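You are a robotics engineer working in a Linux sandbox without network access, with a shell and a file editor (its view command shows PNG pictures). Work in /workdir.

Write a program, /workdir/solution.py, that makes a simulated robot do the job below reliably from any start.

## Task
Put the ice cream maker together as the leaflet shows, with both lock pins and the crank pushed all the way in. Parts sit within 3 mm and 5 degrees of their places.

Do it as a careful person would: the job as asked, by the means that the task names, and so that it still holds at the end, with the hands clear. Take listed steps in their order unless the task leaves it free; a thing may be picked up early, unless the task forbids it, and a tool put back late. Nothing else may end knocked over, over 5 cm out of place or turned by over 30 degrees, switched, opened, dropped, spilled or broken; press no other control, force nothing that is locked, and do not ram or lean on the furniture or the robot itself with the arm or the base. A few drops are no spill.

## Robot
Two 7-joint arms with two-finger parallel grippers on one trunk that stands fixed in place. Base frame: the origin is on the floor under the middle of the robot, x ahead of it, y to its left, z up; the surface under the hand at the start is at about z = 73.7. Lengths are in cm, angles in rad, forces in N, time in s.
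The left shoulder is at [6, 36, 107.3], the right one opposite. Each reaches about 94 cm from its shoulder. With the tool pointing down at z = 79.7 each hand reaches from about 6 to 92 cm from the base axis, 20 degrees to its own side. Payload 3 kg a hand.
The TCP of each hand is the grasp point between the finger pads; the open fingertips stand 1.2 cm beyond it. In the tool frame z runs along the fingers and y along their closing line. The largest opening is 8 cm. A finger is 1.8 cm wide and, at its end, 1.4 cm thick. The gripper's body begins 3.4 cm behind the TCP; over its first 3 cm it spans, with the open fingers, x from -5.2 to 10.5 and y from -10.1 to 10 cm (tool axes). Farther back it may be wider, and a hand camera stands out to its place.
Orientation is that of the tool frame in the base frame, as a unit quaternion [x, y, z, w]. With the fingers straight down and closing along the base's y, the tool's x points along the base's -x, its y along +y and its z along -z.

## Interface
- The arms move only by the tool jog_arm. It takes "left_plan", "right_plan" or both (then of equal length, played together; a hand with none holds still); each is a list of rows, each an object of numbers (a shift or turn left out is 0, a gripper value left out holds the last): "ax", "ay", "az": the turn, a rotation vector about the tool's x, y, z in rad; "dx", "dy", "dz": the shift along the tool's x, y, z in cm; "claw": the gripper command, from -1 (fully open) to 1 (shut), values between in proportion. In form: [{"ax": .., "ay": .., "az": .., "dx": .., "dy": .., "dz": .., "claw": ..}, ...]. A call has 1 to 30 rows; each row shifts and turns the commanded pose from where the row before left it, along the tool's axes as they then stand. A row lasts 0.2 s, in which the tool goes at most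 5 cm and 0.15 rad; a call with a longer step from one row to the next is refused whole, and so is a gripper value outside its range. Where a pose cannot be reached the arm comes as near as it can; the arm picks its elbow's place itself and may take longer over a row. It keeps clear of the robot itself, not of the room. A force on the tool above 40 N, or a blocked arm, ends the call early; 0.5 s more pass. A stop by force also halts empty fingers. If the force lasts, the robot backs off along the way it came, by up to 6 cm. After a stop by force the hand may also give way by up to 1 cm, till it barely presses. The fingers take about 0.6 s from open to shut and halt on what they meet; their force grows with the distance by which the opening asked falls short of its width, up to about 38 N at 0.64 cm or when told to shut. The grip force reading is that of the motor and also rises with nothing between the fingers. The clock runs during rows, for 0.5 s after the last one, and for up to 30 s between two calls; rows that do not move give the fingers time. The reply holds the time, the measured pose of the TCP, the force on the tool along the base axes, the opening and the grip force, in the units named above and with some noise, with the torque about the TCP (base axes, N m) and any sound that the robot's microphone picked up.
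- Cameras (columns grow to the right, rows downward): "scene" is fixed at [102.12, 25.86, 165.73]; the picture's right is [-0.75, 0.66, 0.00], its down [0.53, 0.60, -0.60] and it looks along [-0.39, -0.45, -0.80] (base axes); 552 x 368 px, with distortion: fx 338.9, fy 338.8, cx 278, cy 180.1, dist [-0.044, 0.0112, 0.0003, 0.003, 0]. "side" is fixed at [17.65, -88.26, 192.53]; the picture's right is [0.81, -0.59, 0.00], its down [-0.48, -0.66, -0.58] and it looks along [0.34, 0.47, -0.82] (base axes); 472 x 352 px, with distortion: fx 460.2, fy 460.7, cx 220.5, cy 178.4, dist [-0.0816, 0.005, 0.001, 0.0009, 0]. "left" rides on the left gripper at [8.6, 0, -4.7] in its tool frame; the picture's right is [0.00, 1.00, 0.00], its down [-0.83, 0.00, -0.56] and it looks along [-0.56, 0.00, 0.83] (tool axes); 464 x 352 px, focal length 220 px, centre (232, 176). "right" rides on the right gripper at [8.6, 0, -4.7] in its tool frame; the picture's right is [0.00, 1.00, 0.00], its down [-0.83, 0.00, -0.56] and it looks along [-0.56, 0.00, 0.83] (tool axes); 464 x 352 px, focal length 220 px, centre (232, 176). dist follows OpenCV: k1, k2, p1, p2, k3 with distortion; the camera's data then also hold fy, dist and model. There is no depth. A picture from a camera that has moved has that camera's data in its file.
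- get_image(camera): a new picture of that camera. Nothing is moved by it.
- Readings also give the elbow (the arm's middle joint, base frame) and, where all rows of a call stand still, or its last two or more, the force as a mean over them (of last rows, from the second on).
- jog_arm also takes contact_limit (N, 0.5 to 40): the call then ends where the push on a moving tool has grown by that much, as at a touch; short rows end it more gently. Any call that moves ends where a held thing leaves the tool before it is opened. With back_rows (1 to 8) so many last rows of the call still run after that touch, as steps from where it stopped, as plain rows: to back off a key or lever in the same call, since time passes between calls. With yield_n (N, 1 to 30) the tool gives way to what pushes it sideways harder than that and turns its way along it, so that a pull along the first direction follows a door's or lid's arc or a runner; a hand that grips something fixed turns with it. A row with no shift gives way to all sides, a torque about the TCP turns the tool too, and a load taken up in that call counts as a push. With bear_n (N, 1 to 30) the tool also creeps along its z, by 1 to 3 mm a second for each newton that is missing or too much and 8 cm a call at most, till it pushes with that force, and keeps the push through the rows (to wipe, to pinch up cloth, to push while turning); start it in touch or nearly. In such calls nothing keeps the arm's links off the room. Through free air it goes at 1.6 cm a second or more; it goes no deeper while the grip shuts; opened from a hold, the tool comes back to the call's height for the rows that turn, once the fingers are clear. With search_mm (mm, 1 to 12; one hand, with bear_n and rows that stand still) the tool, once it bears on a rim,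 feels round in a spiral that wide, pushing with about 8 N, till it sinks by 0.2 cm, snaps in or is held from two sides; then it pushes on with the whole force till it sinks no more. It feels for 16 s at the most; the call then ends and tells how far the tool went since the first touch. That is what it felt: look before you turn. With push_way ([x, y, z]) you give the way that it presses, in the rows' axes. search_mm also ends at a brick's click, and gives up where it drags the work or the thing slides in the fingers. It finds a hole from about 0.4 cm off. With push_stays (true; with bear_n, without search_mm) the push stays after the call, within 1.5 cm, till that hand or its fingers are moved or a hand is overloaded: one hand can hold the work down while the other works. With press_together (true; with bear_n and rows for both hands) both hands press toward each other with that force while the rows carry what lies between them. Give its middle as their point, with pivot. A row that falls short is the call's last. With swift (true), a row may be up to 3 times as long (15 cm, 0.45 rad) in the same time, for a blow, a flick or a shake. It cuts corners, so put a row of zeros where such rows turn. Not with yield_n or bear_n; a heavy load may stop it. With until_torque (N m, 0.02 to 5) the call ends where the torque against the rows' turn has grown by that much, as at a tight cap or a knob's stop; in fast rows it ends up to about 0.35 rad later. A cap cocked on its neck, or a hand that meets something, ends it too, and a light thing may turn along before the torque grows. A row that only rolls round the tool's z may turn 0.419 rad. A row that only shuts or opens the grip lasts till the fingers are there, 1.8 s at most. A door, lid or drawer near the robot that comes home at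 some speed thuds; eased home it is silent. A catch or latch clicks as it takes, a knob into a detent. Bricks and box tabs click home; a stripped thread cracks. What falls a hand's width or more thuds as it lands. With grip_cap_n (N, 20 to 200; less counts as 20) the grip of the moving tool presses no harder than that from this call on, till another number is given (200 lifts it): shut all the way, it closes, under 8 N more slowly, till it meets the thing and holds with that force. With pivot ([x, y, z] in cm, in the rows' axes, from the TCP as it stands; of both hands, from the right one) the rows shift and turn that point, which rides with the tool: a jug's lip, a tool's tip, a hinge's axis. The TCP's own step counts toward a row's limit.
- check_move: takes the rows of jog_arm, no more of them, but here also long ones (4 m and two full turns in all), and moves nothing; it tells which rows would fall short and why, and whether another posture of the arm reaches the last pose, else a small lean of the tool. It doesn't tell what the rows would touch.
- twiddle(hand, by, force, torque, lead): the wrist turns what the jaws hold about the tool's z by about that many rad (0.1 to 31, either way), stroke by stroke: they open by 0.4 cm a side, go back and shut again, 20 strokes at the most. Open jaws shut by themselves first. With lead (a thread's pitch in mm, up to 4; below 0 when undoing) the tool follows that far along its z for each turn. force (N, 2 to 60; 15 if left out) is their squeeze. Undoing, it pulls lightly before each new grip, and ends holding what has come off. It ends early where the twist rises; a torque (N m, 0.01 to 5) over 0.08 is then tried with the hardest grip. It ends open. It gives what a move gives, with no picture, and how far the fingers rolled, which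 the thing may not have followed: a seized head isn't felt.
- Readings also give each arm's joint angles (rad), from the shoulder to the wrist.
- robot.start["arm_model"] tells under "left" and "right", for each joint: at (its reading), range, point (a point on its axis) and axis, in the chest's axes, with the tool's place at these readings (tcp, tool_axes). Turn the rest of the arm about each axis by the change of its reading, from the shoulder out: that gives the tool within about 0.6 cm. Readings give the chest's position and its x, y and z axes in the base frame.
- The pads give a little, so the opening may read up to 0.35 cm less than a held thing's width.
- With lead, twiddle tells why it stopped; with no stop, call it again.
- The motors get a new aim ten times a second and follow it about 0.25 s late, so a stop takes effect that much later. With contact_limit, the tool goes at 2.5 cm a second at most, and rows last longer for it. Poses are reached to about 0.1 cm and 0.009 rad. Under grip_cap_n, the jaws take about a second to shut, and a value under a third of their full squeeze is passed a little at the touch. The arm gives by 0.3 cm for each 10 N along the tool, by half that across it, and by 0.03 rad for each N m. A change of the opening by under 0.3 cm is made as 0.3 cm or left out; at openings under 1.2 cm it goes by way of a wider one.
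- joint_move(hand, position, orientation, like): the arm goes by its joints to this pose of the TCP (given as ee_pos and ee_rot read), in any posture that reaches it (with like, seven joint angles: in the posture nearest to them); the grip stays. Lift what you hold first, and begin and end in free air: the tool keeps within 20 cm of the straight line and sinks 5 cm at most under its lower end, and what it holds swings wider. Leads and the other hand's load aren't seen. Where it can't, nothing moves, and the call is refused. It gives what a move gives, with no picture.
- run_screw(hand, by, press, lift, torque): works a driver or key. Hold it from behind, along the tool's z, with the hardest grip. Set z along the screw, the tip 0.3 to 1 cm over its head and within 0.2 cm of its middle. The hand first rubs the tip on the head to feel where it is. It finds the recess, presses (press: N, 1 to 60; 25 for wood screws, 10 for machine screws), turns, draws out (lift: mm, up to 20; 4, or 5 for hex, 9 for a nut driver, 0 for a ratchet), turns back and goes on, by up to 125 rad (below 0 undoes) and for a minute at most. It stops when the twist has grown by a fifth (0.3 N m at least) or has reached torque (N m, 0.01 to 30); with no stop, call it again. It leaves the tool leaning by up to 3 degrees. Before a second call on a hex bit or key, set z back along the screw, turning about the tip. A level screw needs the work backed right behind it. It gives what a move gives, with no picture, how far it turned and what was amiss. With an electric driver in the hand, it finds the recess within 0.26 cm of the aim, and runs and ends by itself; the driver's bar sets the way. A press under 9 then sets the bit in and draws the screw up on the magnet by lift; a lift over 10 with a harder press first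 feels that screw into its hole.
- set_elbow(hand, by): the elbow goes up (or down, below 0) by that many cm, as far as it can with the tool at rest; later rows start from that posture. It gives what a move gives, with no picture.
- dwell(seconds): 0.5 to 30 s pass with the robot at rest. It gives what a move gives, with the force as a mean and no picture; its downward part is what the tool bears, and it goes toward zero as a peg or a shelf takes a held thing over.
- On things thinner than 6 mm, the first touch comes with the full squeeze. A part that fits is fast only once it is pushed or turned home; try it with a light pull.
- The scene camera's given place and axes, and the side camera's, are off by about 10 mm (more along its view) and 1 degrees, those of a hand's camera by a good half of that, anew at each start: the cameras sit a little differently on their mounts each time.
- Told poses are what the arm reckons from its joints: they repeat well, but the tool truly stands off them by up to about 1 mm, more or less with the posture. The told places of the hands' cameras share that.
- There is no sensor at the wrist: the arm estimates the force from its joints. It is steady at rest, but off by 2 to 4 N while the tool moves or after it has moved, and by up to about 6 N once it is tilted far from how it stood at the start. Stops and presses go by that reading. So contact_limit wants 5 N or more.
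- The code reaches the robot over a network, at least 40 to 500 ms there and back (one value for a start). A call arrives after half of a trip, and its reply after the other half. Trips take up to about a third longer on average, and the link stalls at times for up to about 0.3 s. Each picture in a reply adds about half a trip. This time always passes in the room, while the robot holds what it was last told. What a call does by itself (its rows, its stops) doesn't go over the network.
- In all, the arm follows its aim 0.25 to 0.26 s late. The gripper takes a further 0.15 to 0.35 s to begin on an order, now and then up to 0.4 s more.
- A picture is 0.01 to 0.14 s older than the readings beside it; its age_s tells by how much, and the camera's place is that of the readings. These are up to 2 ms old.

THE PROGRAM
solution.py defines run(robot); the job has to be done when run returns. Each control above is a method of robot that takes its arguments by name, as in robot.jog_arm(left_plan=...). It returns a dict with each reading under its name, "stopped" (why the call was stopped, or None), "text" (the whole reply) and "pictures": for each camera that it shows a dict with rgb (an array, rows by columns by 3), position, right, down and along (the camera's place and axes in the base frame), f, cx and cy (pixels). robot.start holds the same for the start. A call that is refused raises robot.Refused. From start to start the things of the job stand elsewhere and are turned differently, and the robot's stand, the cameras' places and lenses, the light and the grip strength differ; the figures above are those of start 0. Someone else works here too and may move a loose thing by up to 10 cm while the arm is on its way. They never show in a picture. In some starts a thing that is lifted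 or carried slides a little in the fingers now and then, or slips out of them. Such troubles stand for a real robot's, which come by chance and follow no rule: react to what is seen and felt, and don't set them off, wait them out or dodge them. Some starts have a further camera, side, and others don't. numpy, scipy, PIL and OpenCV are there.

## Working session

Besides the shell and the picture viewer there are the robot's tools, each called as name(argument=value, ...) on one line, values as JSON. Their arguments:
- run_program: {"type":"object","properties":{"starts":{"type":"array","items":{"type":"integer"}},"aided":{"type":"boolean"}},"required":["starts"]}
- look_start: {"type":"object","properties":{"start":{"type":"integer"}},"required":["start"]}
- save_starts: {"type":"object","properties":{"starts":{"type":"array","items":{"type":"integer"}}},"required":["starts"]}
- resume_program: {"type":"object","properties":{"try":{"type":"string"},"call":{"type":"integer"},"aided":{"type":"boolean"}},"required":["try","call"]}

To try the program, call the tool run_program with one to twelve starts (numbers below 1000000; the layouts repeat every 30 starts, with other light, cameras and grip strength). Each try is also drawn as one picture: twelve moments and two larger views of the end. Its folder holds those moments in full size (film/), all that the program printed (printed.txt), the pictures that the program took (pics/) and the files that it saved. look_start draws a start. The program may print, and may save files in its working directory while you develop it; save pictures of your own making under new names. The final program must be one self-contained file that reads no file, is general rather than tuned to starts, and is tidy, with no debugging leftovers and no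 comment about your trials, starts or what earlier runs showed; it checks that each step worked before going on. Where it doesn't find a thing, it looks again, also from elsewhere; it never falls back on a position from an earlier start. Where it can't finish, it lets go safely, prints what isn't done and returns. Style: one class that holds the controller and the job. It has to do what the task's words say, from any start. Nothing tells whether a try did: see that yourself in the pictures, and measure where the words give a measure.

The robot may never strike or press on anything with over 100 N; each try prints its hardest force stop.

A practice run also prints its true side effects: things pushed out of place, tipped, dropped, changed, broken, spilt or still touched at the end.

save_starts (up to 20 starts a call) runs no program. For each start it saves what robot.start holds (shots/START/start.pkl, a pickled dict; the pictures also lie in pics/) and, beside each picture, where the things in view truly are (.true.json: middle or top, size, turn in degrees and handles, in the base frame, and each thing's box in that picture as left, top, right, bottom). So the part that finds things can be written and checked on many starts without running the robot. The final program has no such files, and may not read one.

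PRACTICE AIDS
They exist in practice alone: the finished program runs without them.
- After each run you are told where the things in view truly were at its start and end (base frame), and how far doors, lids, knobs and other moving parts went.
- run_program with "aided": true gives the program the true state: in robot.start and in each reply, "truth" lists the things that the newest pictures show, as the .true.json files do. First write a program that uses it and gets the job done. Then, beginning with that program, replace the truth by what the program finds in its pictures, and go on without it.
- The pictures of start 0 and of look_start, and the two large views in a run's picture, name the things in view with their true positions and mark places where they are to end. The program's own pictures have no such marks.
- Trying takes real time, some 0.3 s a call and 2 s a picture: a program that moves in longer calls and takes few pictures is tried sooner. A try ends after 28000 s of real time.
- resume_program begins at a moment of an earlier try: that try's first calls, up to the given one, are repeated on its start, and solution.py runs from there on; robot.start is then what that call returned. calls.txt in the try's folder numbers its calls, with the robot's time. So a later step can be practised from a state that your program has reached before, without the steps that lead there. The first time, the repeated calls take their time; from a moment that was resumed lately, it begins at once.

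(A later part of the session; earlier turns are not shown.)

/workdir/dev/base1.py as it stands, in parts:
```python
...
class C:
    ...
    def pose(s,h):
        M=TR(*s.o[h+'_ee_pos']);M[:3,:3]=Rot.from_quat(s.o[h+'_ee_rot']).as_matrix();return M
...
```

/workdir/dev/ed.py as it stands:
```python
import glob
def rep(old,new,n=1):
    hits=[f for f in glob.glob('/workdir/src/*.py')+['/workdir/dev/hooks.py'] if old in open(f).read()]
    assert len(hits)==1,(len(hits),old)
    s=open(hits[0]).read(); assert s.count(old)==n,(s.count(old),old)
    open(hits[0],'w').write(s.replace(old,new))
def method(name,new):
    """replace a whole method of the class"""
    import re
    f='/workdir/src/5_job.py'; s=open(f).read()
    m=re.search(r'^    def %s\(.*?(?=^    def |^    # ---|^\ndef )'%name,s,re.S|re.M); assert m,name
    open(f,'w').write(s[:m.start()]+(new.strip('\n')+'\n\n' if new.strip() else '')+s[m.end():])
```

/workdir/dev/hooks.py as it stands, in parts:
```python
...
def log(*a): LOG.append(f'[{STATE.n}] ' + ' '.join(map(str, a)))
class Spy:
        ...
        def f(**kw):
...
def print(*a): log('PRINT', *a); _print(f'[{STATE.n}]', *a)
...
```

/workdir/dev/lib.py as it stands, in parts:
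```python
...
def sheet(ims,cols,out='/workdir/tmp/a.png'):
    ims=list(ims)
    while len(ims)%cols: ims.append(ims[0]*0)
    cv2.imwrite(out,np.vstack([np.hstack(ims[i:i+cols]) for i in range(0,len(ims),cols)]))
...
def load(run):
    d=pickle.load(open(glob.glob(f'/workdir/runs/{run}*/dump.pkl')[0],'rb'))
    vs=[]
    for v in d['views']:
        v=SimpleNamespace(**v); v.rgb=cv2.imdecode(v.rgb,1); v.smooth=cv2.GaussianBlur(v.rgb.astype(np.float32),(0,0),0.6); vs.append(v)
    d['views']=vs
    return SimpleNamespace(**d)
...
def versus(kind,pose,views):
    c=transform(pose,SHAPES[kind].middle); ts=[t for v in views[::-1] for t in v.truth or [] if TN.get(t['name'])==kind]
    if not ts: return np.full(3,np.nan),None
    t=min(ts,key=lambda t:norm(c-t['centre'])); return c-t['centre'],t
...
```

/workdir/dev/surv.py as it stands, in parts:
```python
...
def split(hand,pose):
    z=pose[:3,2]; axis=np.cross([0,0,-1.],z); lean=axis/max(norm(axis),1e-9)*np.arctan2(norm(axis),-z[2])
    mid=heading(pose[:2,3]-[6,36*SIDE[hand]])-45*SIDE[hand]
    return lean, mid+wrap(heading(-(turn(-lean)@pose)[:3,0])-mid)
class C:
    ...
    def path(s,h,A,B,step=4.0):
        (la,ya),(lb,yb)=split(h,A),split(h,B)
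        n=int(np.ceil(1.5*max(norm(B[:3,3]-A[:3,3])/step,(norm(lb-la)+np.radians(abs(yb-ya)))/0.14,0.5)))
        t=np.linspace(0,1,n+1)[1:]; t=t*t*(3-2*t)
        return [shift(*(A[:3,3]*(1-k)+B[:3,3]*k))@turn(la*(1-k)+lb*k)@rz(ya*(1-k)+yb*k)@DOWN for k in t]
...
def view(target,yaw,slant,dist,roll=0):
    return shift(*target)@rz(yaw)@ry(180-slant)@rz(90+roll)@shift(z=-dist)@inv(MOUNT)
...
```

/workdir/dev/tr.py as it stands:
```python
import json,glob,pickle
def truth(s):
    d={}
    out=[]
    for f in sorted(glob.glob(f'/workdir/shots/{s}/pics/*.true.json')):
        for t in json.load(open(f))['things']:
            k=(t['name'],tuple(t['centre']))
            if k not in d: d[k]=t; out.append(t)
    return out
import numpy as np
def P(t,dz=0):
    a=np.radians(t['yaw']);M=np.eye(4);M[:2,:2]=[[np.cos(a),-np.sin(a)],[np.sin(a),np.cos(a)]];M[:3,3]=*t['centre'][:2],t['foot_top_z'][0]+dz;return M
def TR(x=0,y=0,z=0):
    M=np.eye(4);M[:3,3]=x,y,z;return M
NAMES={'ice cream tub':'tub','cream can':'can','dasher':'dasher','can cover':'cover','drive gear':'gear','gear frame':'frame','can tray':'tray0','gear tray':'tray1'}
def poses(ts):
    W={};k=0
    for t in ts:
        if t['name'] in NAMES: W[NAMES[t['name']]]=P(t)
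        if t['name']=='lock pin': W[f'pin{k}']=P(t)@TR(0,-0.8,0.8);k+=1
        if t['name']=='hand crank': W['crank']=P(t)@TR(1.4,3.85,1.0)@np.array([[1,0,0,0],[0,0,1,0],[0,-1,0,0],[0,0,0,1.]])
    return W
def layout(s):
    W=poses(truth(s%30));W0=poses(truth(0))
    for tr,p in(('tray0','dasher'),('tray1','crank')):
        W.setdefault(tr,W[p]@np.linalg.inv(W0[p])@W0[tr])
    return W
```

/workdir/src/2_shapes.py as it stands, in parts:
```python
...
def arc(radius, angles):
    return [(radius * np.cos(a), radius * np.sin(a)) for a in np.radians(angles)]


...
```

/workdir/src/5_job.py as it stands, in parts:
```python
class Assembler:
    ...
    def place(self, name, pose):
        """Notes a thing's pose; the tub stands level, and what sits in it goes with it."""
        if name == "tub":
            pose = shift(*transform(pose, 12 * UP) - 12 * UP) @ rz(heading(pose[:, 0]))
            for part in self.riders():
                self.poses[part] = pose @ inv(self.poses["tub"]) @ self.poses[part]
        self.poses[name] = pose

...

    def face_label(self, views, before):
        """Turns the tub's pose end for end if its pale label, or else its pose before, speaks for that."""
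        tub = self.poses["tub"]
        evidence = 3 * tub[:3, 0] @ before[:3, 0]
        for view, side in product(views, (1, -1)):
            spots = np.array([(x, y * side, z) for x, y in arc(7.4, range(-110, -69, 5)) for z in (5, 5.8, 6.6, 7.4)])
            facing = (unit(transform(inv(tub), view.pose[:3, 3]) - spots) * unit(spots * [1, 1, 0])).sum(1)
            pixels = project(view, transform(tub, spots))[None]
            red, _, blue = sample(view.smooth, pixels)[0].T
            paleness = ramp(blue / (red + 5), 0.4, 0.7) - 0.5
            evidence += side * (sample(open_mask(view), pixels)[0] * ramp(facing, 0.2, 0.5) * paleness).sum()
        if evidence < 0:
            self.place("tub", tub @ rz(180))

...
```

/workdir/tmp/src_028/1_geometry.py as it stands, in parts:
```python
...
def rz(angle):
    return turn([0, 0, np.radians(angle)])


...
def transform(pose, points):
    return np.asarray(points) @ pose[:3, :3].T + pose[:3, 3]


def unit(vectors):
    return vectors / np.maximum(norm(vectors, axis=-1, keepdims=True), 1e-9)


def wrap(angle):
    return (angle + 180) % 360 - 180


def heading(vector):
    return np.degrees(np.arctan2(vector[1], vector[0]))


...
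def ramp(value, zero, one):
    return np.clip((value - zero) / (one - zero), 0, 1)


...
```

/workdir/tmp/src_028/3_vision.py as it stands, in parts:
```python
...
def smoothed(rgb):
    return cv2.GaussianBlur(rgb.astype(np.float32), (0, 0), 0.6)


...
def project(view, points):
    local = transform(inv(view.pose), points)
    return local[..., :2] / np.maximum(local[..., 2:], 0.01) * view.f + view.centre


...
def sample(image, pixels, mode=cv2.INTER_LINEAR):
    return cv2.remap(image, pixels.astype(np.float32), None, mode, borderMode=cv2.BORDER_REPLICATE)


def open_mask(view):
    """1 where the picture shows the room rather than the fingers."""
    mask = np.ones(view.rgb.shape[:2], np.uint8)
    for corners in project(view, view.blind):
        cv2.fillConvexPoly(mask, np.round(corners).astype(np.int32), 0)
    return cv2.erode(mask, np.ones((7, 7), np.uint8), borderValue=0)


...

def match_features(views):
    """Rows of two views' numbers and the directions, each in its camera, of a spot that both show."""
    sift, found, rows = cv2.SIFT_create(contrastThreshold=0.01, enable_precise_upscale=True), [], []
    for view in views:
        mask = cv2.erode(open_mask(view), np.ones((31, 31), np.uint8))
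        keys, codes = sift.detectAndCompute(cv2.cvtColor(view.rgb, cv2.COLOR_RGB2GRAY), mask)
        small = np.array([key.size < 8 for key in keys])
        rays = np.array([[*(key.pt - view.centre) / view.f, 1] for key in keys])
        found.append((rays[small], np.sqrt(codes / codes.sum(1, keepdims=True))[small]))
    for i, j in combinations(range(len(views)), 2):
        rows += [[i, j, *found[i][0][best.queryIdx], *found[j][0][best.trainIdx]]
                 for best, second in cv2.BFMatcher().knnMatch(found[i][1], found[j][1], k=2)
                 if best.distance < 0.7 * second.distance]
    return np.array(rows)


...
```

View /workdir/tmp/a.png

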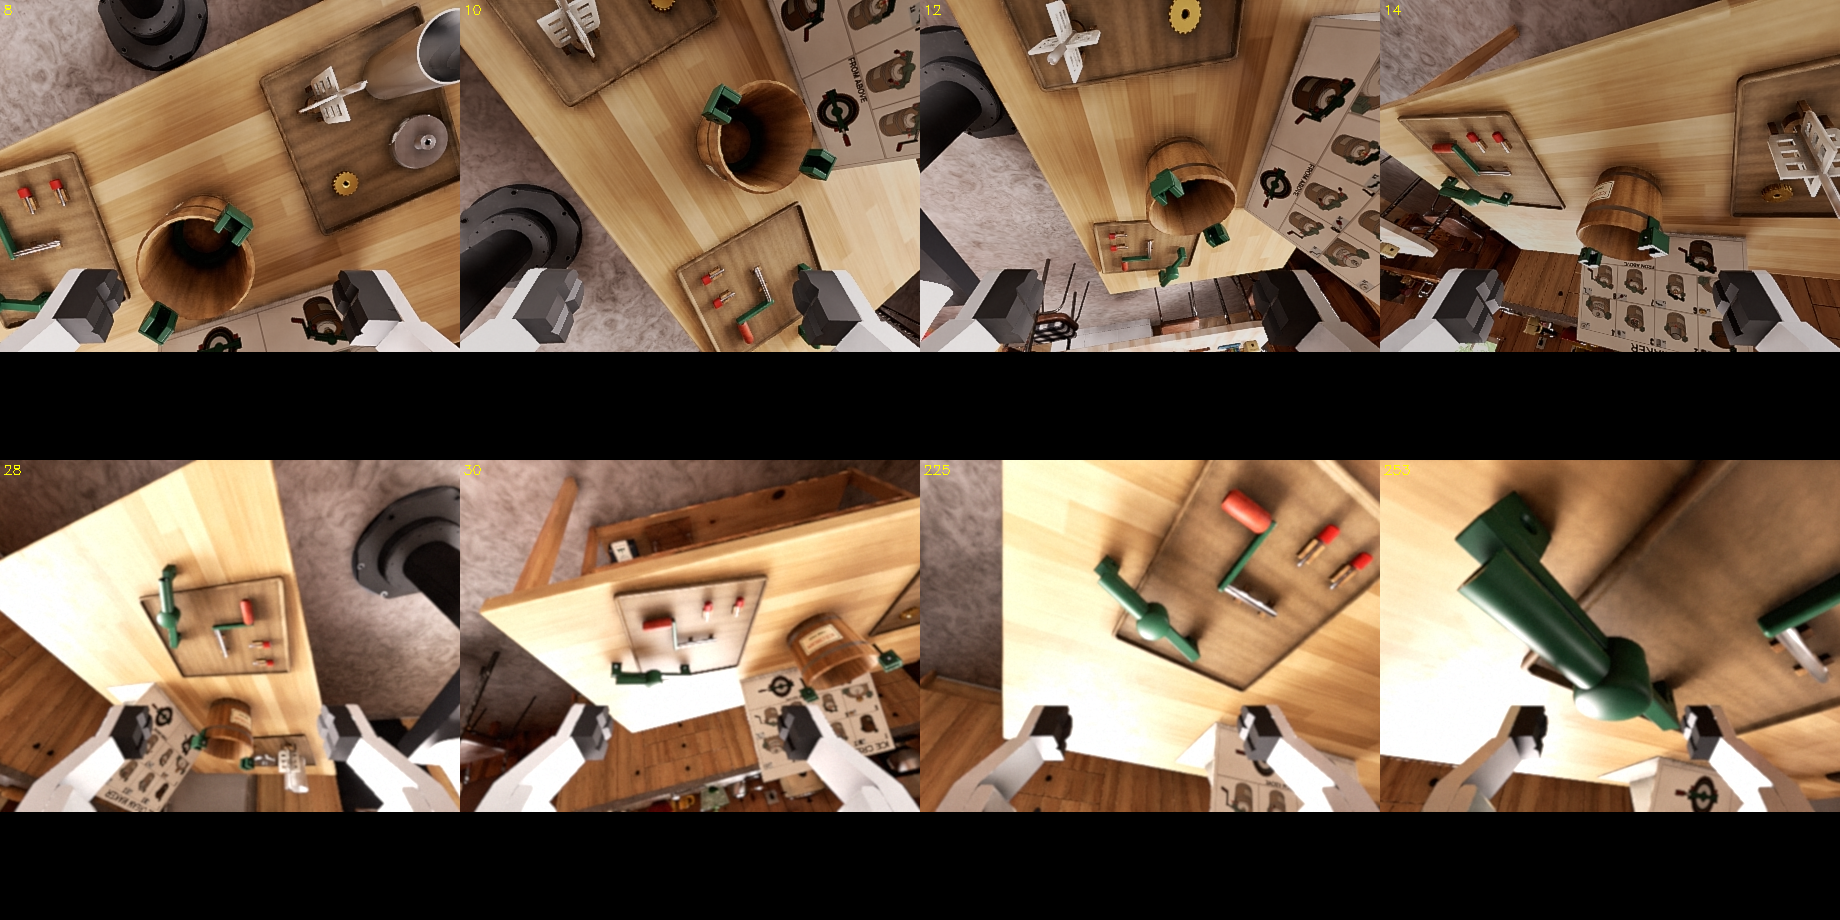

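```bash
cd /workdir/dev; cat shares.py; cat > survset.py <<'E'
from lib import *
out=[]
for r in sorted(glob.glob('/workdir/runs/0[1-9]*/dump.pkl')):
    run=r.split('/')[-2]
    d=pickle.load(open(r,'rb'))
    fs=[f for f in d['fits'] if f['kind']=='tub' and len(f['views'])==14 and f['n']<40]
    if not fs: continue
    vs=[SimpleNamespace(**v) for v in d['views'][:14]]; p=max(fs,key=lambda f:f['out'][1])['out'][0]; t=versus('tub',p,vs)[1]
    if t is None: continue
    if abs(wrap(heading(p[:,0])-t['yaw']))>90: p=p@rz(180)
    out.append(dict(run=run,views=vs,tub=p))
pickle.dump(out,open('/workdir/tmp/surv.pkl','wb')); print(len(out))
E
python3 survset.py; cat > blur.py <<'E'
from lib import *
def blur(rgb):
    g=cv2.cvtColor(rgb,cv2.COLOR_RGB2GRAY).astype('f4')
    a,b=[np.hypot(*np.gradient(cv2.GaussianBlur(g,(0,0),s))) for s in (0.6,1.5)]
    m=b>np.percentile(b,99); return a[m].sum()/b[m].sum()
if __name__=='__main__':
  S=pickle.load(open('/workdir/tmp/surv.pkl','rb')); R=[]
  for s in S:
    b=[blur(cv2.imdecode(v.rgb,1)) for v in s['views']]
    R+=[(np.mean(b[:7]),np.std(b[:7]),s['run']+'L'),(np.mean(b[7:]),np.std(b[7:]),s['run']+'R')]
  R.sort(); print([(round(a,3),c[:3]+c[-4:]) for a,b,c in R[:14]]); print(np.percentile([r[0] for r in R],[0,5,10,25,50,75,100]),np.mean([r[1] for r in R]))
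E
python3 blur.py | sed 's/np.float32//g'
```

```text
from lib import *
S={}
for f in sorted(sum((glob.glob(f'/workdir/runs/{a}*/dump.pkl') for a in sys.argv[1:]),[])):
    d=pickle.load(open(f,'rb')); V=[SimpleNamespace(**v) for v in d['views']]
    g={}
    for ft in d['fits']:
        if ft['by']=='fit_from' or ft['kind'] in('framed tub',): continue
        e,t=versus(ft['kind'],ft['out'][0],[V[i] for i in ft['views']])
        if t is None: continue
        ok='true' if norm(e)<0.6 else 'false' if norm(e)>1.5 else None
        if ok:
            ctx='survey' if len(ft['views'])>4 else 'seat' if ft['out'][0][2,3]>d['table']+5 or ('tub' in ft['world'] and ft['kind']!='tub' and norm((ft['out'][0]-ft['world']['tub'])[:2,3])<7) else 'near'
            k=(ft['kind'],ctx,ok); g[k+(ft['n'],)]=max(g.get(k+(ft['n'],),0),ft['out'][1])
    for k,s in g.items(): S.setdefault(k[:3],[]).append((round(float(s),2),f.split('/')[3][-3:]+':'+str(k[3])))
for k in sorted(S):
    v=sorted(S[k],reverse=k[2]=='false'); print(*k,len(v),'median',v[len(v)//2][0],*(f'{a}({b})' for a,b in v[:4]))
69
[((1.378), '014126R'), ((1.378), '012126R'), ((1.407), '015186L'), ((1.409), '016186L'), ((1.414), '032248L'), ((1.421), '033256R'), ((1.435), '033253R'), ((1.439), '024193L'), ((1.441), '033249L'), ((1.442), '028232L'), ((1.442), '027232L'), ((1.465), '033252R'), ((1.475), '014151R'), ((1.48), '014158L')]
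[1.38 1.44 1.49 1.55 1.62 1.67 1.83] 0.031519994
```

```bash
cd /workdir/dev; cat > label.py <<'E'
from lib import *
S=pickle.load(open('/workdir/tmp/surv.pkl','rb')); ims=[]
for s in S[::-1][:60:3]:
    tub=s['tub']; best=None
    A,Z=np.meshgrid(np.arange(-160,-19.9,1.0),np.arange(12,0,-0.125)); R=6.8+0.98*Z/12.5
    P=np.stack([R*np.cos(np.radians(A)),R*np.sin(np.radians(A)),Z],-1)
    def facing(v):
        c=np.array([0,-7.3,6.2]); return unit(transform(inv(tub),v.pose[:3,3])-c)@[0,-1,0]
    for v in s['views']: v.rgb=cv2.imdecode(v.rgb,1)
    vs=[v for v in s['views'] if sample(open_mask(v),project(v,transform(tub,[[0,-7.3,6.2]]))[None])[0,0]]
    v=max(vs,key=facing); im=sample(v.rgb,project(v,transform(tub,P)))[:,:,::-1]; im=cv2.resize(im,None,fx=2,fy=2)
    cv2.putText(im,f"{s['run'][-3:]} {facing(v):.2f}",(3,14),0,0.45,(0,255,255),1); ims.append(im)
sheet(ims,5)
E
python3 label.py; python3 shares.py 027 028 032 033 | cut -c1-170
```

```text
Traceback (most recent call last):
  File "/workdir/dev/shares.py", line 8, in <module>
    e,t=versus(ft['kind'],ft['out'][0],[V[i] for i in ft['views']])
        ~~~~~~^^^^^^^^^^^^^^^^^^^^^^^^^^^^^^^^^^^^^^^^^^^^^^^^^^^^^
  File "/workdir/dev/lib.py", line 56, in versus
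    c=transform(pose,SHAPES[kind].middle); ts=[t for v in views[::-1] for t in v.truth or [] if TN.get(t['name'])==kind]
                     ~~~~~~^^^^^^
KeyError: 'pads'
```

View /workdir/tmp/a.png

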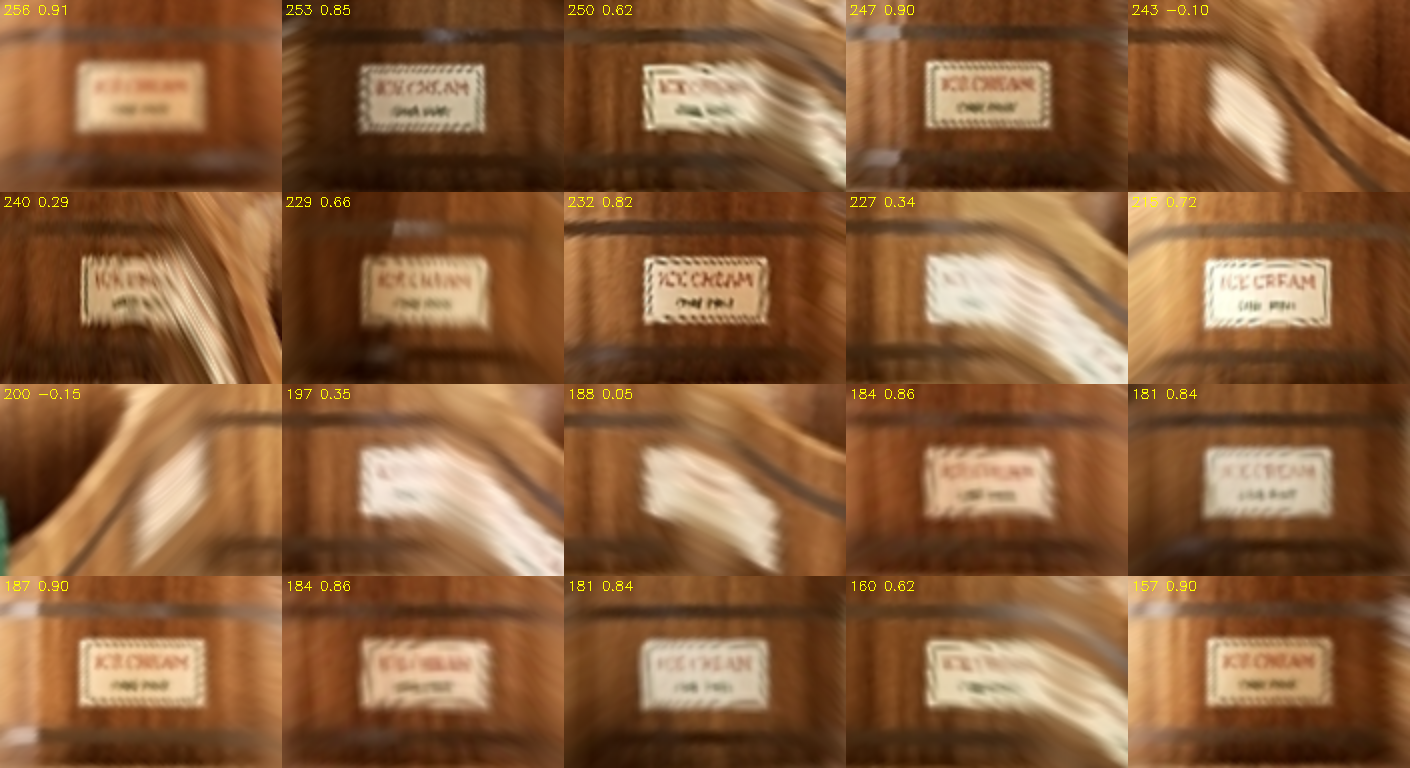

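```bash
cd /workdir; cat > tmp/e.py <<'E'
import sys,re; sys.path.insert(0,'dev')
from ed import *
method('face_label','''
    def face_label(self, views, before):
        """Turns the tub's pose end for end if its label, or else its pose before, speaks for that."""
        tub = self.poses["tub"]
        evidence = sum(label_evidence(view, tub) - label_evidence(view, tub @ rz(180)) for view in views)
        if evidence + 2 * tub[:3, 0] @ before[:3, 0] < 0:
            self.place("tub", tub @ rz(180))
''')
rep('''def match_features(views):''','''def label_evidence(view, tub):
    """Above 0 where a view shows the bright label on the tub's -y side, below 0 where it shows bare wood there."""
    spots = np.array([[(x, y, z) for x, y in arc(6.8 + 0.078 * z, range(-114, -65, 4))] for z in (3.3, 8.8, 4.8, 6, 7.2)])
    facing = (unit(transform(inv(tub), view.pose[:3, 3]) - spots[3]) * unit(spots[3] * [1, 1, 0])).sum(1)
    pixels = project(view, transform(tub, spots))
    brightness = np.log(sample(view.smooth, pixels)[..., 1:].sum(2) + 20)
    contrast = brightness[2:].mean(0) - brightness[:2].mean(0)
    return sample(open_mask(view), pixels).min(0) * ramp(facing, 0.2, 0.5) @ (2 * ramp(contrast, 0.1, 0.45) - 1)


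def match_features(views):''')
E
python3 tmp/e.py; cd dev; sed -i "s/in('framed tub',)/in('framed tub','pads')/" shares.py; cat > label.py <<'E'
from lib import *
S=pickle.load(open('/workdir/tmp/surv.pkl','rb')); R=[]
for s in S:
    for v in s['views']: v.rgb=cv2.imdecode(v.rgb,1); v.smooth=smoothed(v.rgb)
    a=np.array([[label_evidence(v,s['tub']@rz(k)) for k in (0,180)] for v in s['views']])
    R.append((round(a[:,0].sum()-a[:,1].sum()),s['run'][-3:],a.sum(0).round(),a[:,0].min().round(1),a[:,1].max().round(1)))
    s['views']=None
R.sort(key=lambda r:r[0]); print(*R[:8],sep='\n'); print(min(r[3] for r in R),max(r[4] for r in R))
E
python3 label.py; python3 shares.py 027 028 032 033 | cut -c1-170
```

```text
(44, '155', array([44.,  0.]), np.float64(0.0), np.float64(0.0))
(44, '185', array([44.,  0.]), np.float64(0.0), np.float64(0.0))
(44, '215', array([44.,  0.]), np.float64(0.0), np.float64(0.0))
(45, '155', array([45.,  0.]), np.float64(0.0), np.float64(0.0))
(45, '185', array([45.,  0.]), np.float64(0.0), np.float64(0.0))
(54, '251', array([ 36., -18.]), np.float64(-0.0), np.float64(0.0))
(55, '240', array([  6., -49.]), np.float64(0.0), np.float64(0.0))
(56, '191', array([ 38., -18.]), np.float64(0.0), np.float64(0.0))
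0.0 0.0
can near false 7 median 0.23 0.29(241:124) 0.26(256:91) 0.24(243:100) 0.23(241:93)
can near true 103 median 0.68 0.51(247:62) 0.53(253:71) 0.55(240:121) 0.56(253:77)
can seat false 6 median 0.07 0.18(243:100) 0.16(241:124) 0.14(256:91) 0.07(242:84)
can seat true 30 median 0.73 0.59(249:105) 0.62(240:158) 0.65(253:103) 0.67(235:89)
can survey false 28 median 0.2 0.29(248:32) 0.28(234:32) 0.26(254:32) 0.25(227:32)
can survey true 28 median 0.62 0.46(229:32) 0.48(253:32) 0.5(248:32) 0.51(228:32)
cover near false 2 median 0.03 0.15(256:151) 0.03(256:138)
cover near true 96 median 0.64 0.42(232:150) 0.43(232:149) 0.48(232:147) 0.48(232:148)
cover seat false 1 median 0.0 0.0(256:151)
cover seat true 28 median 0.67 0.58(247:213) 0.61(223:175) 0.61(249:174) 0.63(240:262)
cover survey false 29 median 0.2 0.5(215:32) 0.26(251:32) 0.26(250:32) 0.25(241:32)
cover survey true 29 median 0.56 0.43(247:32) 0.44(247:42) 0.46(229:32) 0.47(232:32)
crank near false 3 median 0.38 0.39(243:549) 0.38(243:522) 0.32(242:625)
crank near true 87 median 0.57 0.42(253:357) 0.45(227:459) 0.45(230:381) 0.46(253:351)
crank seat false 55 median 0.18 0.34(250:429) 0.33(229:393) 0.32(246:466) 0.32(215:420)
crank seat true 53 median 0.51 0.36(253:434) 0.37(231:473) 0.39(249:441) 0.41(223:407)
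crank survey false 28 median 0.35 0.39(254:32) 0.39(231:32) 0.38(243:32) 0.37(251:32)
crank survey true 28 median 0.52 0.42(256:32) 0.46(253:32) 0.47(252:32) 0.48(248:32)
dasher near false 2 median 0.16 0.21(240:190) 0.16(226:111)
dasher near true 107 median 0.6 0.4(242:151) 0.44(248:110) 0.45(248:106) 0.45(248:134)
dasher seat false 2 median 0.15 0.19(226:111) 0.15(240:190)
dasher seat true 28 median 0.47 0.36(249:141) 0.37(240:226) 0.39(232:139) 0.39(232:140)
dasher survey false 28 median 0.2 0.29(215:32) 0.23(250:32) 0.23(228:32) 0.22(251:32)
dasher survey true 28 median 0.55 0.45(248:32) 0.48(232:32) 0.48(249:32) 0.48(252:32)
frame near false 16 median 0.18 0.23(244:322) 0.23(242:315) 0.22(243:271) 0.22(240:332)
frame near true 170 median 0.54 0.25(256:434) 0.25(256:479) 0.26(256:253) 0.26(256:298)
frame seat false 16 median 0.0 0.35(248:322) 0.26(241:296) 0.18(228:278) 0.0(256:541)
frame seat true 31 median 0.58 0.35(240:358) 0.43(240:356) 0.46(253:245) 0.49(252:227)
frame survey false 36 median 0.14 0.2(256:424) 0.19(256:243) 0.19(226:32) 0.18(256:333)
frame survey true 36 median 0.52 0.35(256:32) 0.36(256:333) 0.36(256:379) 0.36(256:469)
gear near false 2 median 0.07 0.27(229:176) 0.07(229:165)
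gear near true 105 median 0.5 0.41(223:183) 0.42(229:186) 0.42(255:154) 0.43(240:270)
gear seat false 1 median 0.0 0.0(229:176)
gear seat true 28 median 0.49 0.4(256:220) 0.41(246:216) 0.42(230:187) 0.44(231:244)
gear survey false 27 median 0.23 0.31(228:32) 0.3(240:32) 0.29(244:32) 0.28(247:42)
gear survey true 28 median 0.5 0.4(226:32) 0.42(248:32) 0.44(215:32) 0.44(247:42)
pin near false 7 median 0.33 0.36(240:540) 0.35(243:367) 0.34(243:333) 0.33(246:336)
pin near true 192 median 0.49 0.31(232:329) 0.32(232:381) 0.33(232:375) 0.34(252:280)
pin seat false 57 median 0.07 0.12(240:626) 0.1(251:317) 0.1(246:303) 0.1(215:322)
pin seat true 50 median 0.6 0.45(252:276) 0.46(252:326) 0.49(253:347) 0.52(223:336)
pin survey false 28 median 0.28 0.32(242:33) 0.32(227:32) 0.31(256:32) 0.31(254:32)
pin survey true 28 median 0.44 0.37(232:32) 0.38(232:32) 0.38(248:32) 0.38(253:32)
tray survey false 28 median 0.35 0.44(242:33) 0.43(223:32) 0.4(231:32) 0.39(235:33)
tray survey true 20 median 0.56 0.5(253:32) 0.52(252:32) 0.53(226:32) 0.53(246:32)
tub near false 32 median 0.17 0.29(234:49) 0.27(250:48) 0.26(256:50) 0.26(250:68)
tub near true 515 median 0.42 0.24(228:50) 0.24(241:50) 0.25(256:356) 0.25(256:447)
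tub survey false 28 median 0.14 0.2(234:32) 0.19(247:32) 0.18(226:32) 0.17(251:32)
tub survey true 28 median 0.42 0.36(229:32) 0.36(256:32) 0.37(231:32) 0.37(253:32)
```

```bash
cd /workdir && ls src dev && wc -l src/* && cat src/3_vision.py
```

```text
dev:
ba.py
base0.py
base1.py
blur.py
build.sh
cam.py
dims.py
dims2.py
dims3.py
drag.py
drop.py
ed.py
exp1.py
exp2.py
exp3.py
fr.py
fr2.py
fr3.py
fr4.py
fr5.py
geartest.py
geo.py
heldpin.py
heldset.py
heldtest.py
hooks.py
label.py
lg.sh
lib.py
map.py
miss.py
mont.py
mounts.py
pads.py
plan.py
resume.py
shares.py
show.py
slides.py
surv.py
survset.py
tr.py
tubtest.py

src:
1_geometry.py
2_shapes.py
3_vision.py
4_parts.py
5_job.py
   75 src/1_geometry.py
  122 src/2_shapes.py
  277 src/3_vision.py
  136 src/4_parts.py
  849 src/5_job.py
 1459 total


# ---------------------------------------------------------------- seeing

MOUNT = shift(8.6, 0, -4.7) @ ry(-34.28) @ rz(90)
# By colour: how far its edges are where they seem, and how surely it shows (metal mirrors the room).
EDGE_WEIGHT = np.array([0.3, 1, 1, 1, 1, 0.3, 0])
TINT_WEIGHT = np.array([0, 0.9, 0.9, 0.35, 0.3, 0, 0])


def smoothed(rgb):
    return cv2.GaussianBlur(rgb.astype(np.float32), (0, 0), 0.6)


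def make_view(picture, tool, opening, correction):
    """A hand camera's picture with its pose, the tool's pose and the fingers that stand in it."""
    told = shift(*picture["position"])
    told[:3, :3] = Rotation.from_matrix(np.array([picture[k] for k in ("right", "down", "along")]).T).as_matrix()
    rgb = np.ascontiguousarray(picture["rgb"], np.uint8)
    return SimpleNamespace(
        rgb=rgb, smooth=smoothed(rgb), told=told, tool=tool,
        pose=told @ correction, f=picture["f"], centre=np.array([picture["cx"], picture["cy"]]) - 0.5,
        blind=np.concatenate([transform(tool @ rz(a) @ shift(y=opening / 2), FINGER.triangles) for a in (0, 180)]))


def shrunk(view, factor):
    if factor <= 1:
        return view
    rgb = cv2.resize(view.rgb, None, fx=1 / factor, fy=1 / factor, interpolation=cv2.INTER_AREA)
    return SimpleNamespace(**dict(vars(view), rgb=rgb, smooth=smoothed(rgb), f=view.f / factor,
                                  centre=(view.centre + 0.5) / factor - 0.5))


def project(view, points):
    local = transform(inv(view.pose), points)
    return local[..., :2] / np.maximum(local[..., 2:], 0.01) * view.f + view.centre


def in_picture(view, pixels, margin=3):
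    return ((pixels > margin) & (pixels < np.array(view.rgb.shape[1::-1]) - 1 - margin)).all(-1)


def sample(image, pixels, mode=cv2.INTER_LINEAR):
    return cv2.remap(image, pixels.astype(np.float32), None, mode, borderMode=cv2.BORDER_REPLICATE)


def open_mask(view):
    """1 where the picture shows the room rather than the fingers."""
    mask = np.ones(view.rgb.shape[:2], np.uint8)
    for corners in project(view, view.blind):
        cv2.fillConvexPoly(mask, np.round(corners).astype(np.int32), 0)
    return cv2.erode(mask, np.ones((7, 7), np.uint8), borderValue=0)


def tints(rgb):
    """How much each pixel looks like each of the colours, from 0 to 1."""
    r, g, b = np.moveaxis(rgb, -1, 0)
    green = ramp((g - r) / (g + r + 20), -0.01, 0.1)
    red = ramp((r - 2 * g + b) / (r + 30), 0.14, 0.3)
    pale = ramp((r - b) / (r + b + 10), 0.26, 0.12) * ramp(g, 25, 60) * (1 - green)
    brass = ramp((g - b) / (g + b + 20), 0.2, 0.36) * (1 - green) * (1 - red)
    return np.stack([0 * r, green, red, pale, brass, pale, 0 * r], -1)


def first_hits(triangles, points):
    """For rays from the origin to points: the point's distance over that of the first triangle met, and which."""
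    a, b, c = np.moveaxis(triangles, 1, 0)
    volume = (a * np.cross(b, c)).sum(1)
    front = np.flatnonzero(volume < -1e-7)
    shares = [points.astype(np.float32) @ (np.cross(p[front], q[front]) / volume[front, None]).astype(np.float32).T
              for p, q in ((b, c), (c, a), (a, b))]
    nearness = sum(shares) * (np.minimum.reduce(shares) > -1e-5)
    return nearness.max(1), front[nearness.argmax(1)]


def visible_marks(shape, pose, eye, blind):
    """The marks that an eye sees of a shape, with the colours on their two sides and their weights."""
    points = transform(pose, shape.points) - eye
    facing = np.einsum("nkj,nj->nk", shape.normals @ pose[:3, :3].T, points) < 0
    outline = facing[:, 0] != facing[:, 1]
    kept = np.flatnonzero(outline | (shape.crease & facing[:, 0]))
    triangles = np.concatenate([transform(pose, shape.triangles), blind]) - eye
    colours = np.concatenate([shape.colours, np.full(len(blind), FOREIGN)])
    distance = norm(points, axis=1)
    kept = kept[(first_hits(triangles, points[kept])[0] - 1) * distance[kept] < 0.05]
    tangents = shape.tangents[kept] @ pose[:3, :3].T
    across = np.cross(unit(points[kept]), tangents)
    sides = []
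    for sign in (-1, 1):
        nearness, which = first_hits(triangles, points[kept] + sign * unit(across) * distance[kept, None] / 220)
        sides.append(np.where(nearness > 0, colours[which], PLAIN))
    weights = shape.lengths[kept] * norm(across, axis=1) * EDGE_WEIGHT[np.array(sides)].max(0)
    weights *= np.where(sides[0] != sides[1], 1, np.where(outline[kept], 0.7, 0.4))
    return points[kept] + eye, tangents, np.transpose(sides), weights


def measure_edges(shape, pose, view, blind, offsets):
    """For each mark seen: its place, its pixels per cm of motion, its weight and the edge strength across it."""
    points, tangents, sides, weights = visible_marks(shape, pose, view.pose[:3, 3], np.concatenate([view.blind, *blind]))
    seen = in_picture(view, project(view, points)) & (weights > 0)
    if not seen.any():
        return None
    points, tangents, sides, weights = points[seen], tangents[seen], sides[seen], weights[seen]
    pixels = project(view, points)
    along = unit(project(view, points + 0.01 * tangents) - pixels)
    across = along[:, ::-1] * [-1, 1]
    gains = np.stack([((project(view, points + step) - pixels) * across).sum(1) * 100 for step in np.eye(3) / 100], 1)
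    line = pixels[:, None] + offsets[:, None] * across[:, None]

    def band(aside, ahead):
        return sample(view.smooth, line + (aside * across + ahead * along)[:, None], cv2.INTER_CUBIC).clip(0)

    a, b, c, d = band(-0.7, -0.9), band(-0.7, 0.9), band(0.7, -0.9), band(0.7, 0.9)
    step, slant = norm(c + d - a - b, axis=2) / 2.8, norm(b + d - a - c, axis=2) / 3.6
    trust = step ** 2 / (step ** 2 + (3 * slant) ** 2 + (2.5 + 0.015 * norm(a + d, axis=2)) ** 2)
    before, after = tints(band(-1.5, 0)), tints(band(1.5, 0))
    rows = np.arange(len(points))
    for colour, inside, outside in ((sides[:, 0], before, after), (sides[:, 1], after, before)):
        bounded = (sides[:, 0] != sides[:, 1]) & (sides.max(1) != FOREIGN)
        likeness = ramp(inside[rows, :, colour] - 0.6 * outside[rows, :, colour] * bounded[:, None], 0, 0.6)
        trust *= 1 - TINT_WEIGHT[colour, None] * (1 - likeness)
    return points, gains, weights * np.minimum(norm(gains, axis=1), 12), step, trust


def fit(shape, pose, views, axes, spread, blind=(), reach=8):
    """Moves a shape till its edges lie on those in the views.

    spread tells how far it may be off along and (in degrees) about the given axes, reach how many pixels.
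    Gives the pose and the share of its edges that the views confirm.
    """
    spread = np.r_[spread[:3], np.radians(spread[3:])] + 1e-6
    local, x, share = inv(axes) @ pose, np.zeros(6), 0.0
    dice = np.random.default_rng(0)
    for width in (reach, (reach + 3) / 2, 3, 2.5):
        offsets = np.arange(-width, width + 0.1, 0.5)
        found = [edges for edges in (measure_edges(shape, pose, view, blind, offsets) for view in views) if edges]
        if not found:
            return pose, 0.0
        points, gains, weights, step, trust = map(np.concatenate, zip(*found))
        gains = gains @ axes[:3, :3]
        slope = np.c_[gains, np.cross(transform(inv(axes), points) - x[:3], gains)] * spread
        left, mid, right = step[:, :-2], step[:, 1:-1], step[:, 2:]
        peaks = trust[:, 1:-1] * ((mid > left) & (mid >= right))
        places = offsets[1:-1] + 0.25 * ((right - left) / np.maximum(2 * mid - left - right, 1e-6)).clip(-1, 1)
        prior, change = x / spread, np.zeros(6)
        if width > 3:
            table = np.pad(gaussian_filter1d(peaks, 1.8, axis=1, mode="constant"), ((0, 0), (1, 1))) * 4.5
            stiffness = slope.T @ (slope * weights[:, None]) / weights.sum()
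            for pixels in (width / 2, width / 3, width / 5, 0.7):
                trials = dice.multivariate_normal(change, inv(np.eye(6) + 2 * stiffness / pixels ** 2), 250)
                trials[0] = change
                cells = np.round((slope @ trials.T + width) * 2).astype(int).clip(0, len(offsets) - 1)
                merit = weights @ np.take_along_axis(table, cells, 1) / weights.sum()
                change = trials[np.argmax(merit - 0.004 * ((prior + trials) ** 2).sum(1))]
        for blur in (1.0, 1.0, 0.8, 0.8, 0.6, 0.6, 0.5, 0.5, 0.5):
            misses = places - (slope @ change)[:, None]
            belief = peaks * np.exp(-0.5 * (misses / blur) ** 2)
            belief *= (weights / (belief.sum(1) + 0.25))[:, None]
            change = np.linalg.solve(slope.T @ (slope * belief.sum(1)[:, None]) + 6 * np.eye(6),
                                     slope.T @ (belief * places).sum(1) - 6 * prior)
        share = weights @ (peaks * np.exp(-0.5 * misses ** 2)).max(1) / (weights.sum() + 10)
        x += change * spread
        pose = axes @ shift(*x[:3]) @ turn(x[3:]) @ local
    return pose, share


def plan_layer(views, masks, grid, height):
    """The views laid on a level grid at a height: mean edge strength in eight directions, then mean tints."""
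    total, count = 0, np.float32(0.5)
    directions = np.float32(arc(1, np.arange(8) * 45))
    for view, mask in zip(views, masks):
        pixels = project(view, grid + height * UP)
        seen = sample(mask, pixels).astype(np.float32)[..., None]
        image = sample(view.smooth, pixels)
        dx, dy = (cv2.Sobel(np.log(image + 30), -1, *order) / 8 for order in ((0, 1), (1, 0)))
        edge = np.stack([(dx * dx - dy * dy).sum(2), 2 * (dx * dy).sum(2)], 2)
        edge /= norm(edge, axis=2, keepdims=True) + 0.06 ** 2
        total += seen * np.concatenate([cv2.GaussianBlur(edge, (0, 0), 0.6) @ directions.T, tints(image)], 2)
        count = count + seen
    return np.ascontiguousarray(np.moveaxis(total / count, 2, 0))


def search(shape, rest, period, views, low, high, count):
    """Likely poses of a shape that lies as in the pose rest, turned any way, between two corners of the table."""
    cell = max(0.25, shape.radius / 40)
    rest = shift(*-transform(rest, shape.middle)[:2]) @ rest
    points, tangents, sides, weights = visible_marks(shape, rest, rest[2, 3] * UP + [0.01, 0.02, 80], np.zeros((0, 3, 3)))
    chosen = np.searchsorted(np.cumsum(weights) / weights.sum(), (np.arange(120) + 0.5) / 120)
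    border = int(shape.radius / cell) + 4
    xs, ys = (np.arange(a - border * cell, b + border * cell, cell) for a, b in zip(low, high))
    grid = np.stack([*np.meshgrid(xs, ys, indexing="ij"), np.zeros((len(xs), len(ys)))], 2)
    masks = [open_mask(view) for view in views]
    heights = np.round(points[:, 2] * 2) / 2

    def window(layer, point):
        i, j = np.round(point[:2] / cell).astype(int) + border
        return layer[i:i + len(xs) - 2 * border, j:j + len(ys) - 2 * border]

    yaws = np.arange(0, period or 1, min(12, np.degrees(1.5 * cell / shape.radius)))
    scores = np.zeros((len(yaws), len(xs) - 2 * border, len(ys) - 2 * border), np.float32)
    for height in set(heights[chosen]):
        layer, level = plan_layer(views, masks, grid, height), chosen[heights[chosen] == height]
        for score, yaw in zip(scores, yaws):
            spots, normals = transform(rz(yaw), points[level]), transform(rz(yaw - 90), unit(tangents[level] * [1, 1, 0]))
            for spot, normal, (before, after) in zip(spots, normals, sides[level]):
                score += window(layer[round(heading(normal) / 22.5) % 8], spot)
                for colour, other, aside in ((before, after, -0.3 * normal), (after, before, 0.3 * normal)):
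                    if colour != PLAIN:
                        score += 0.5 * window(layer[8 + colour], spot + aside)
                        if other != colour:
                            score -= 0.3 * window(layer[8 + colour], spot - 2 * aside)
    best = scores.max(0)
    tops = sorted(zip(*np.nonzero(best == maximum_filter(best, 7))), key=lambda top: -best[top])[:count]
    return [shift(xs[i + border], ys[j + border]) @ rz(yaws[scores[:, i, j].argmax()]) @ rest for i, j in tops]


def label_evidence(view, tub):
    """Above 0 where a view shows the bright label on the tub's -y side, below 0 where it shows bare wood there."""
    spots = np.array([[(x, y, z) for x, y in arc(6.8 + 0.078 * z, range(-114, -65, 4))] for z in (3.3, 8.8, 4.8, 6, 7.2)])
    facing = (unit(transform(inv(tub), view.pose[:3, 3]) - spots[3]) * unit(spots[3] * [1, 1, 0])).sum(1)
    pixels = project(view, transform(tub, spots))
    brightness = np.log(sample(view.smooth, pixels)[..., 1:].sum(2) + 20)
    contrast = brightness[2:].mean(0) - brightness[:2].mean(0)
    return sample(open_mask(view), pixels).min(0) * ramp(facing, 0.2, 0.5) @ (2 * ramp(contrast, 0.1, 0.45) - 1)


def match_features(views):
    """Rows of two views' numbers and the directions, each in its camera, of a spot that both show."""
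    sift, found, rows = cv2.SIFT_create(contrastThreshold=0.01, enable_precise_upscale=True), [], []
    for view in views:
        mask = cv2.erode(open_mask(view), np.ones((31, 31), np.uint8))
        keys, codes = sift.detectAndCompute(cv2.cvtColor(view.rgb, cv2.COLOR_RGB2GRAY), mask)
        small = np.array([key.size < 8 for key in keys])
        rays = np.array([[*(key.pt - view.centre) / view.f, 1] for key in keys])
        found.append((rays[small], np.sqrt(codes / codes.sum(1, keepdims=True))[small]))
    for i, j in combinations(range(len(views)), 2):
        rows += [[i, j, *found[i][0][best.queryIdx], *found[j][0][best.trainIdx]]
                 for best, second in cv2.BFMatcher().knnMatch(found[i][1], found[j][1], k=2)
                 if best.distance < 0.7 * second.distance]
    return np.array(rows)


def find_tcp(views, mount):
    """Where the camera has the point midway between the wide open pads."""
    views = [SimpleNamespace(**dict(vars(view), pose=mount, blind=view.blind[:0])) for view in views]
    fits = [fit(PADS, shift(z=z), views, SAME, (0.3, 0.3, 0.3, 0, 0, 0)) for z in np.arange(-1.2, 1.3, 0.6)]
    return transform(inv(mount), max(fits, key=lambda result: result[1])[0][:3, 3])


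def calibrate(views):
    """How the camera truly sits against its told pose, and the spots of the room that showed this."""
    told, matches = np.array([view.told for view in views]), match_features(views)

    def rays(correction, rows):
        one, two = (told @ correction)[rows[:, :2].astype(int).T]
        return (one[:, :3, 3], two[:, :3, 3] - one[:, :3, 3],
                unit(np.einsum("nij,nj->ni", one[:, :3, :3], rows[:, 2:5])),
                unit(np.einsum("nij,nj->ni", two[:, :3, :3], rows[:, 5:8])))

    def misses(correction, rows):
        _, base, a, b = rays(correction, rows)
        across_a, across_b = np.cross(base, a), np.cross(base, b)
        return views[0].f * (a * across_b).sum(1) / np.hypot(norm(across_a, axis=1), norm(across_b, axis=1))

    def solve(model, x):
        for gate, scale in ((20, 3), (5, 1), (2, 0.5)):
            rows = matches[abs(misses(model(x), matches)) < gate]
            x = least_squares(lambda y: misses(model(y), rows), x, loss="cauchy", f_scale=scale, x_scale="jac").x
        return model(x)

    mount = np.mean([inv(view.tool) @ view.told for view in views], axis=0)
    tcp = find_tcp(views, mount @ solve(lambda x: shift(*x[:3]) @ turn(x[3:]), np.zeros(6)))
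    correction = solve(lambda x: shift(*inv(mount)[:3, 3]) @ turn(x) @ shift(*-tcp), np.zeros(3))
    origin, base, a, b = rays(correction, matches[abs(misses(correction, matches)) < 0.6])
    across = np.cross(a, b)
    depth = (np.cross(base, b) * across).sum(1) / (across ** 2).sum(1)
    return correction, (origin + a * depth[:, None])[(norm(across, axis=1) > 0.15) & (depth > 10)]
```

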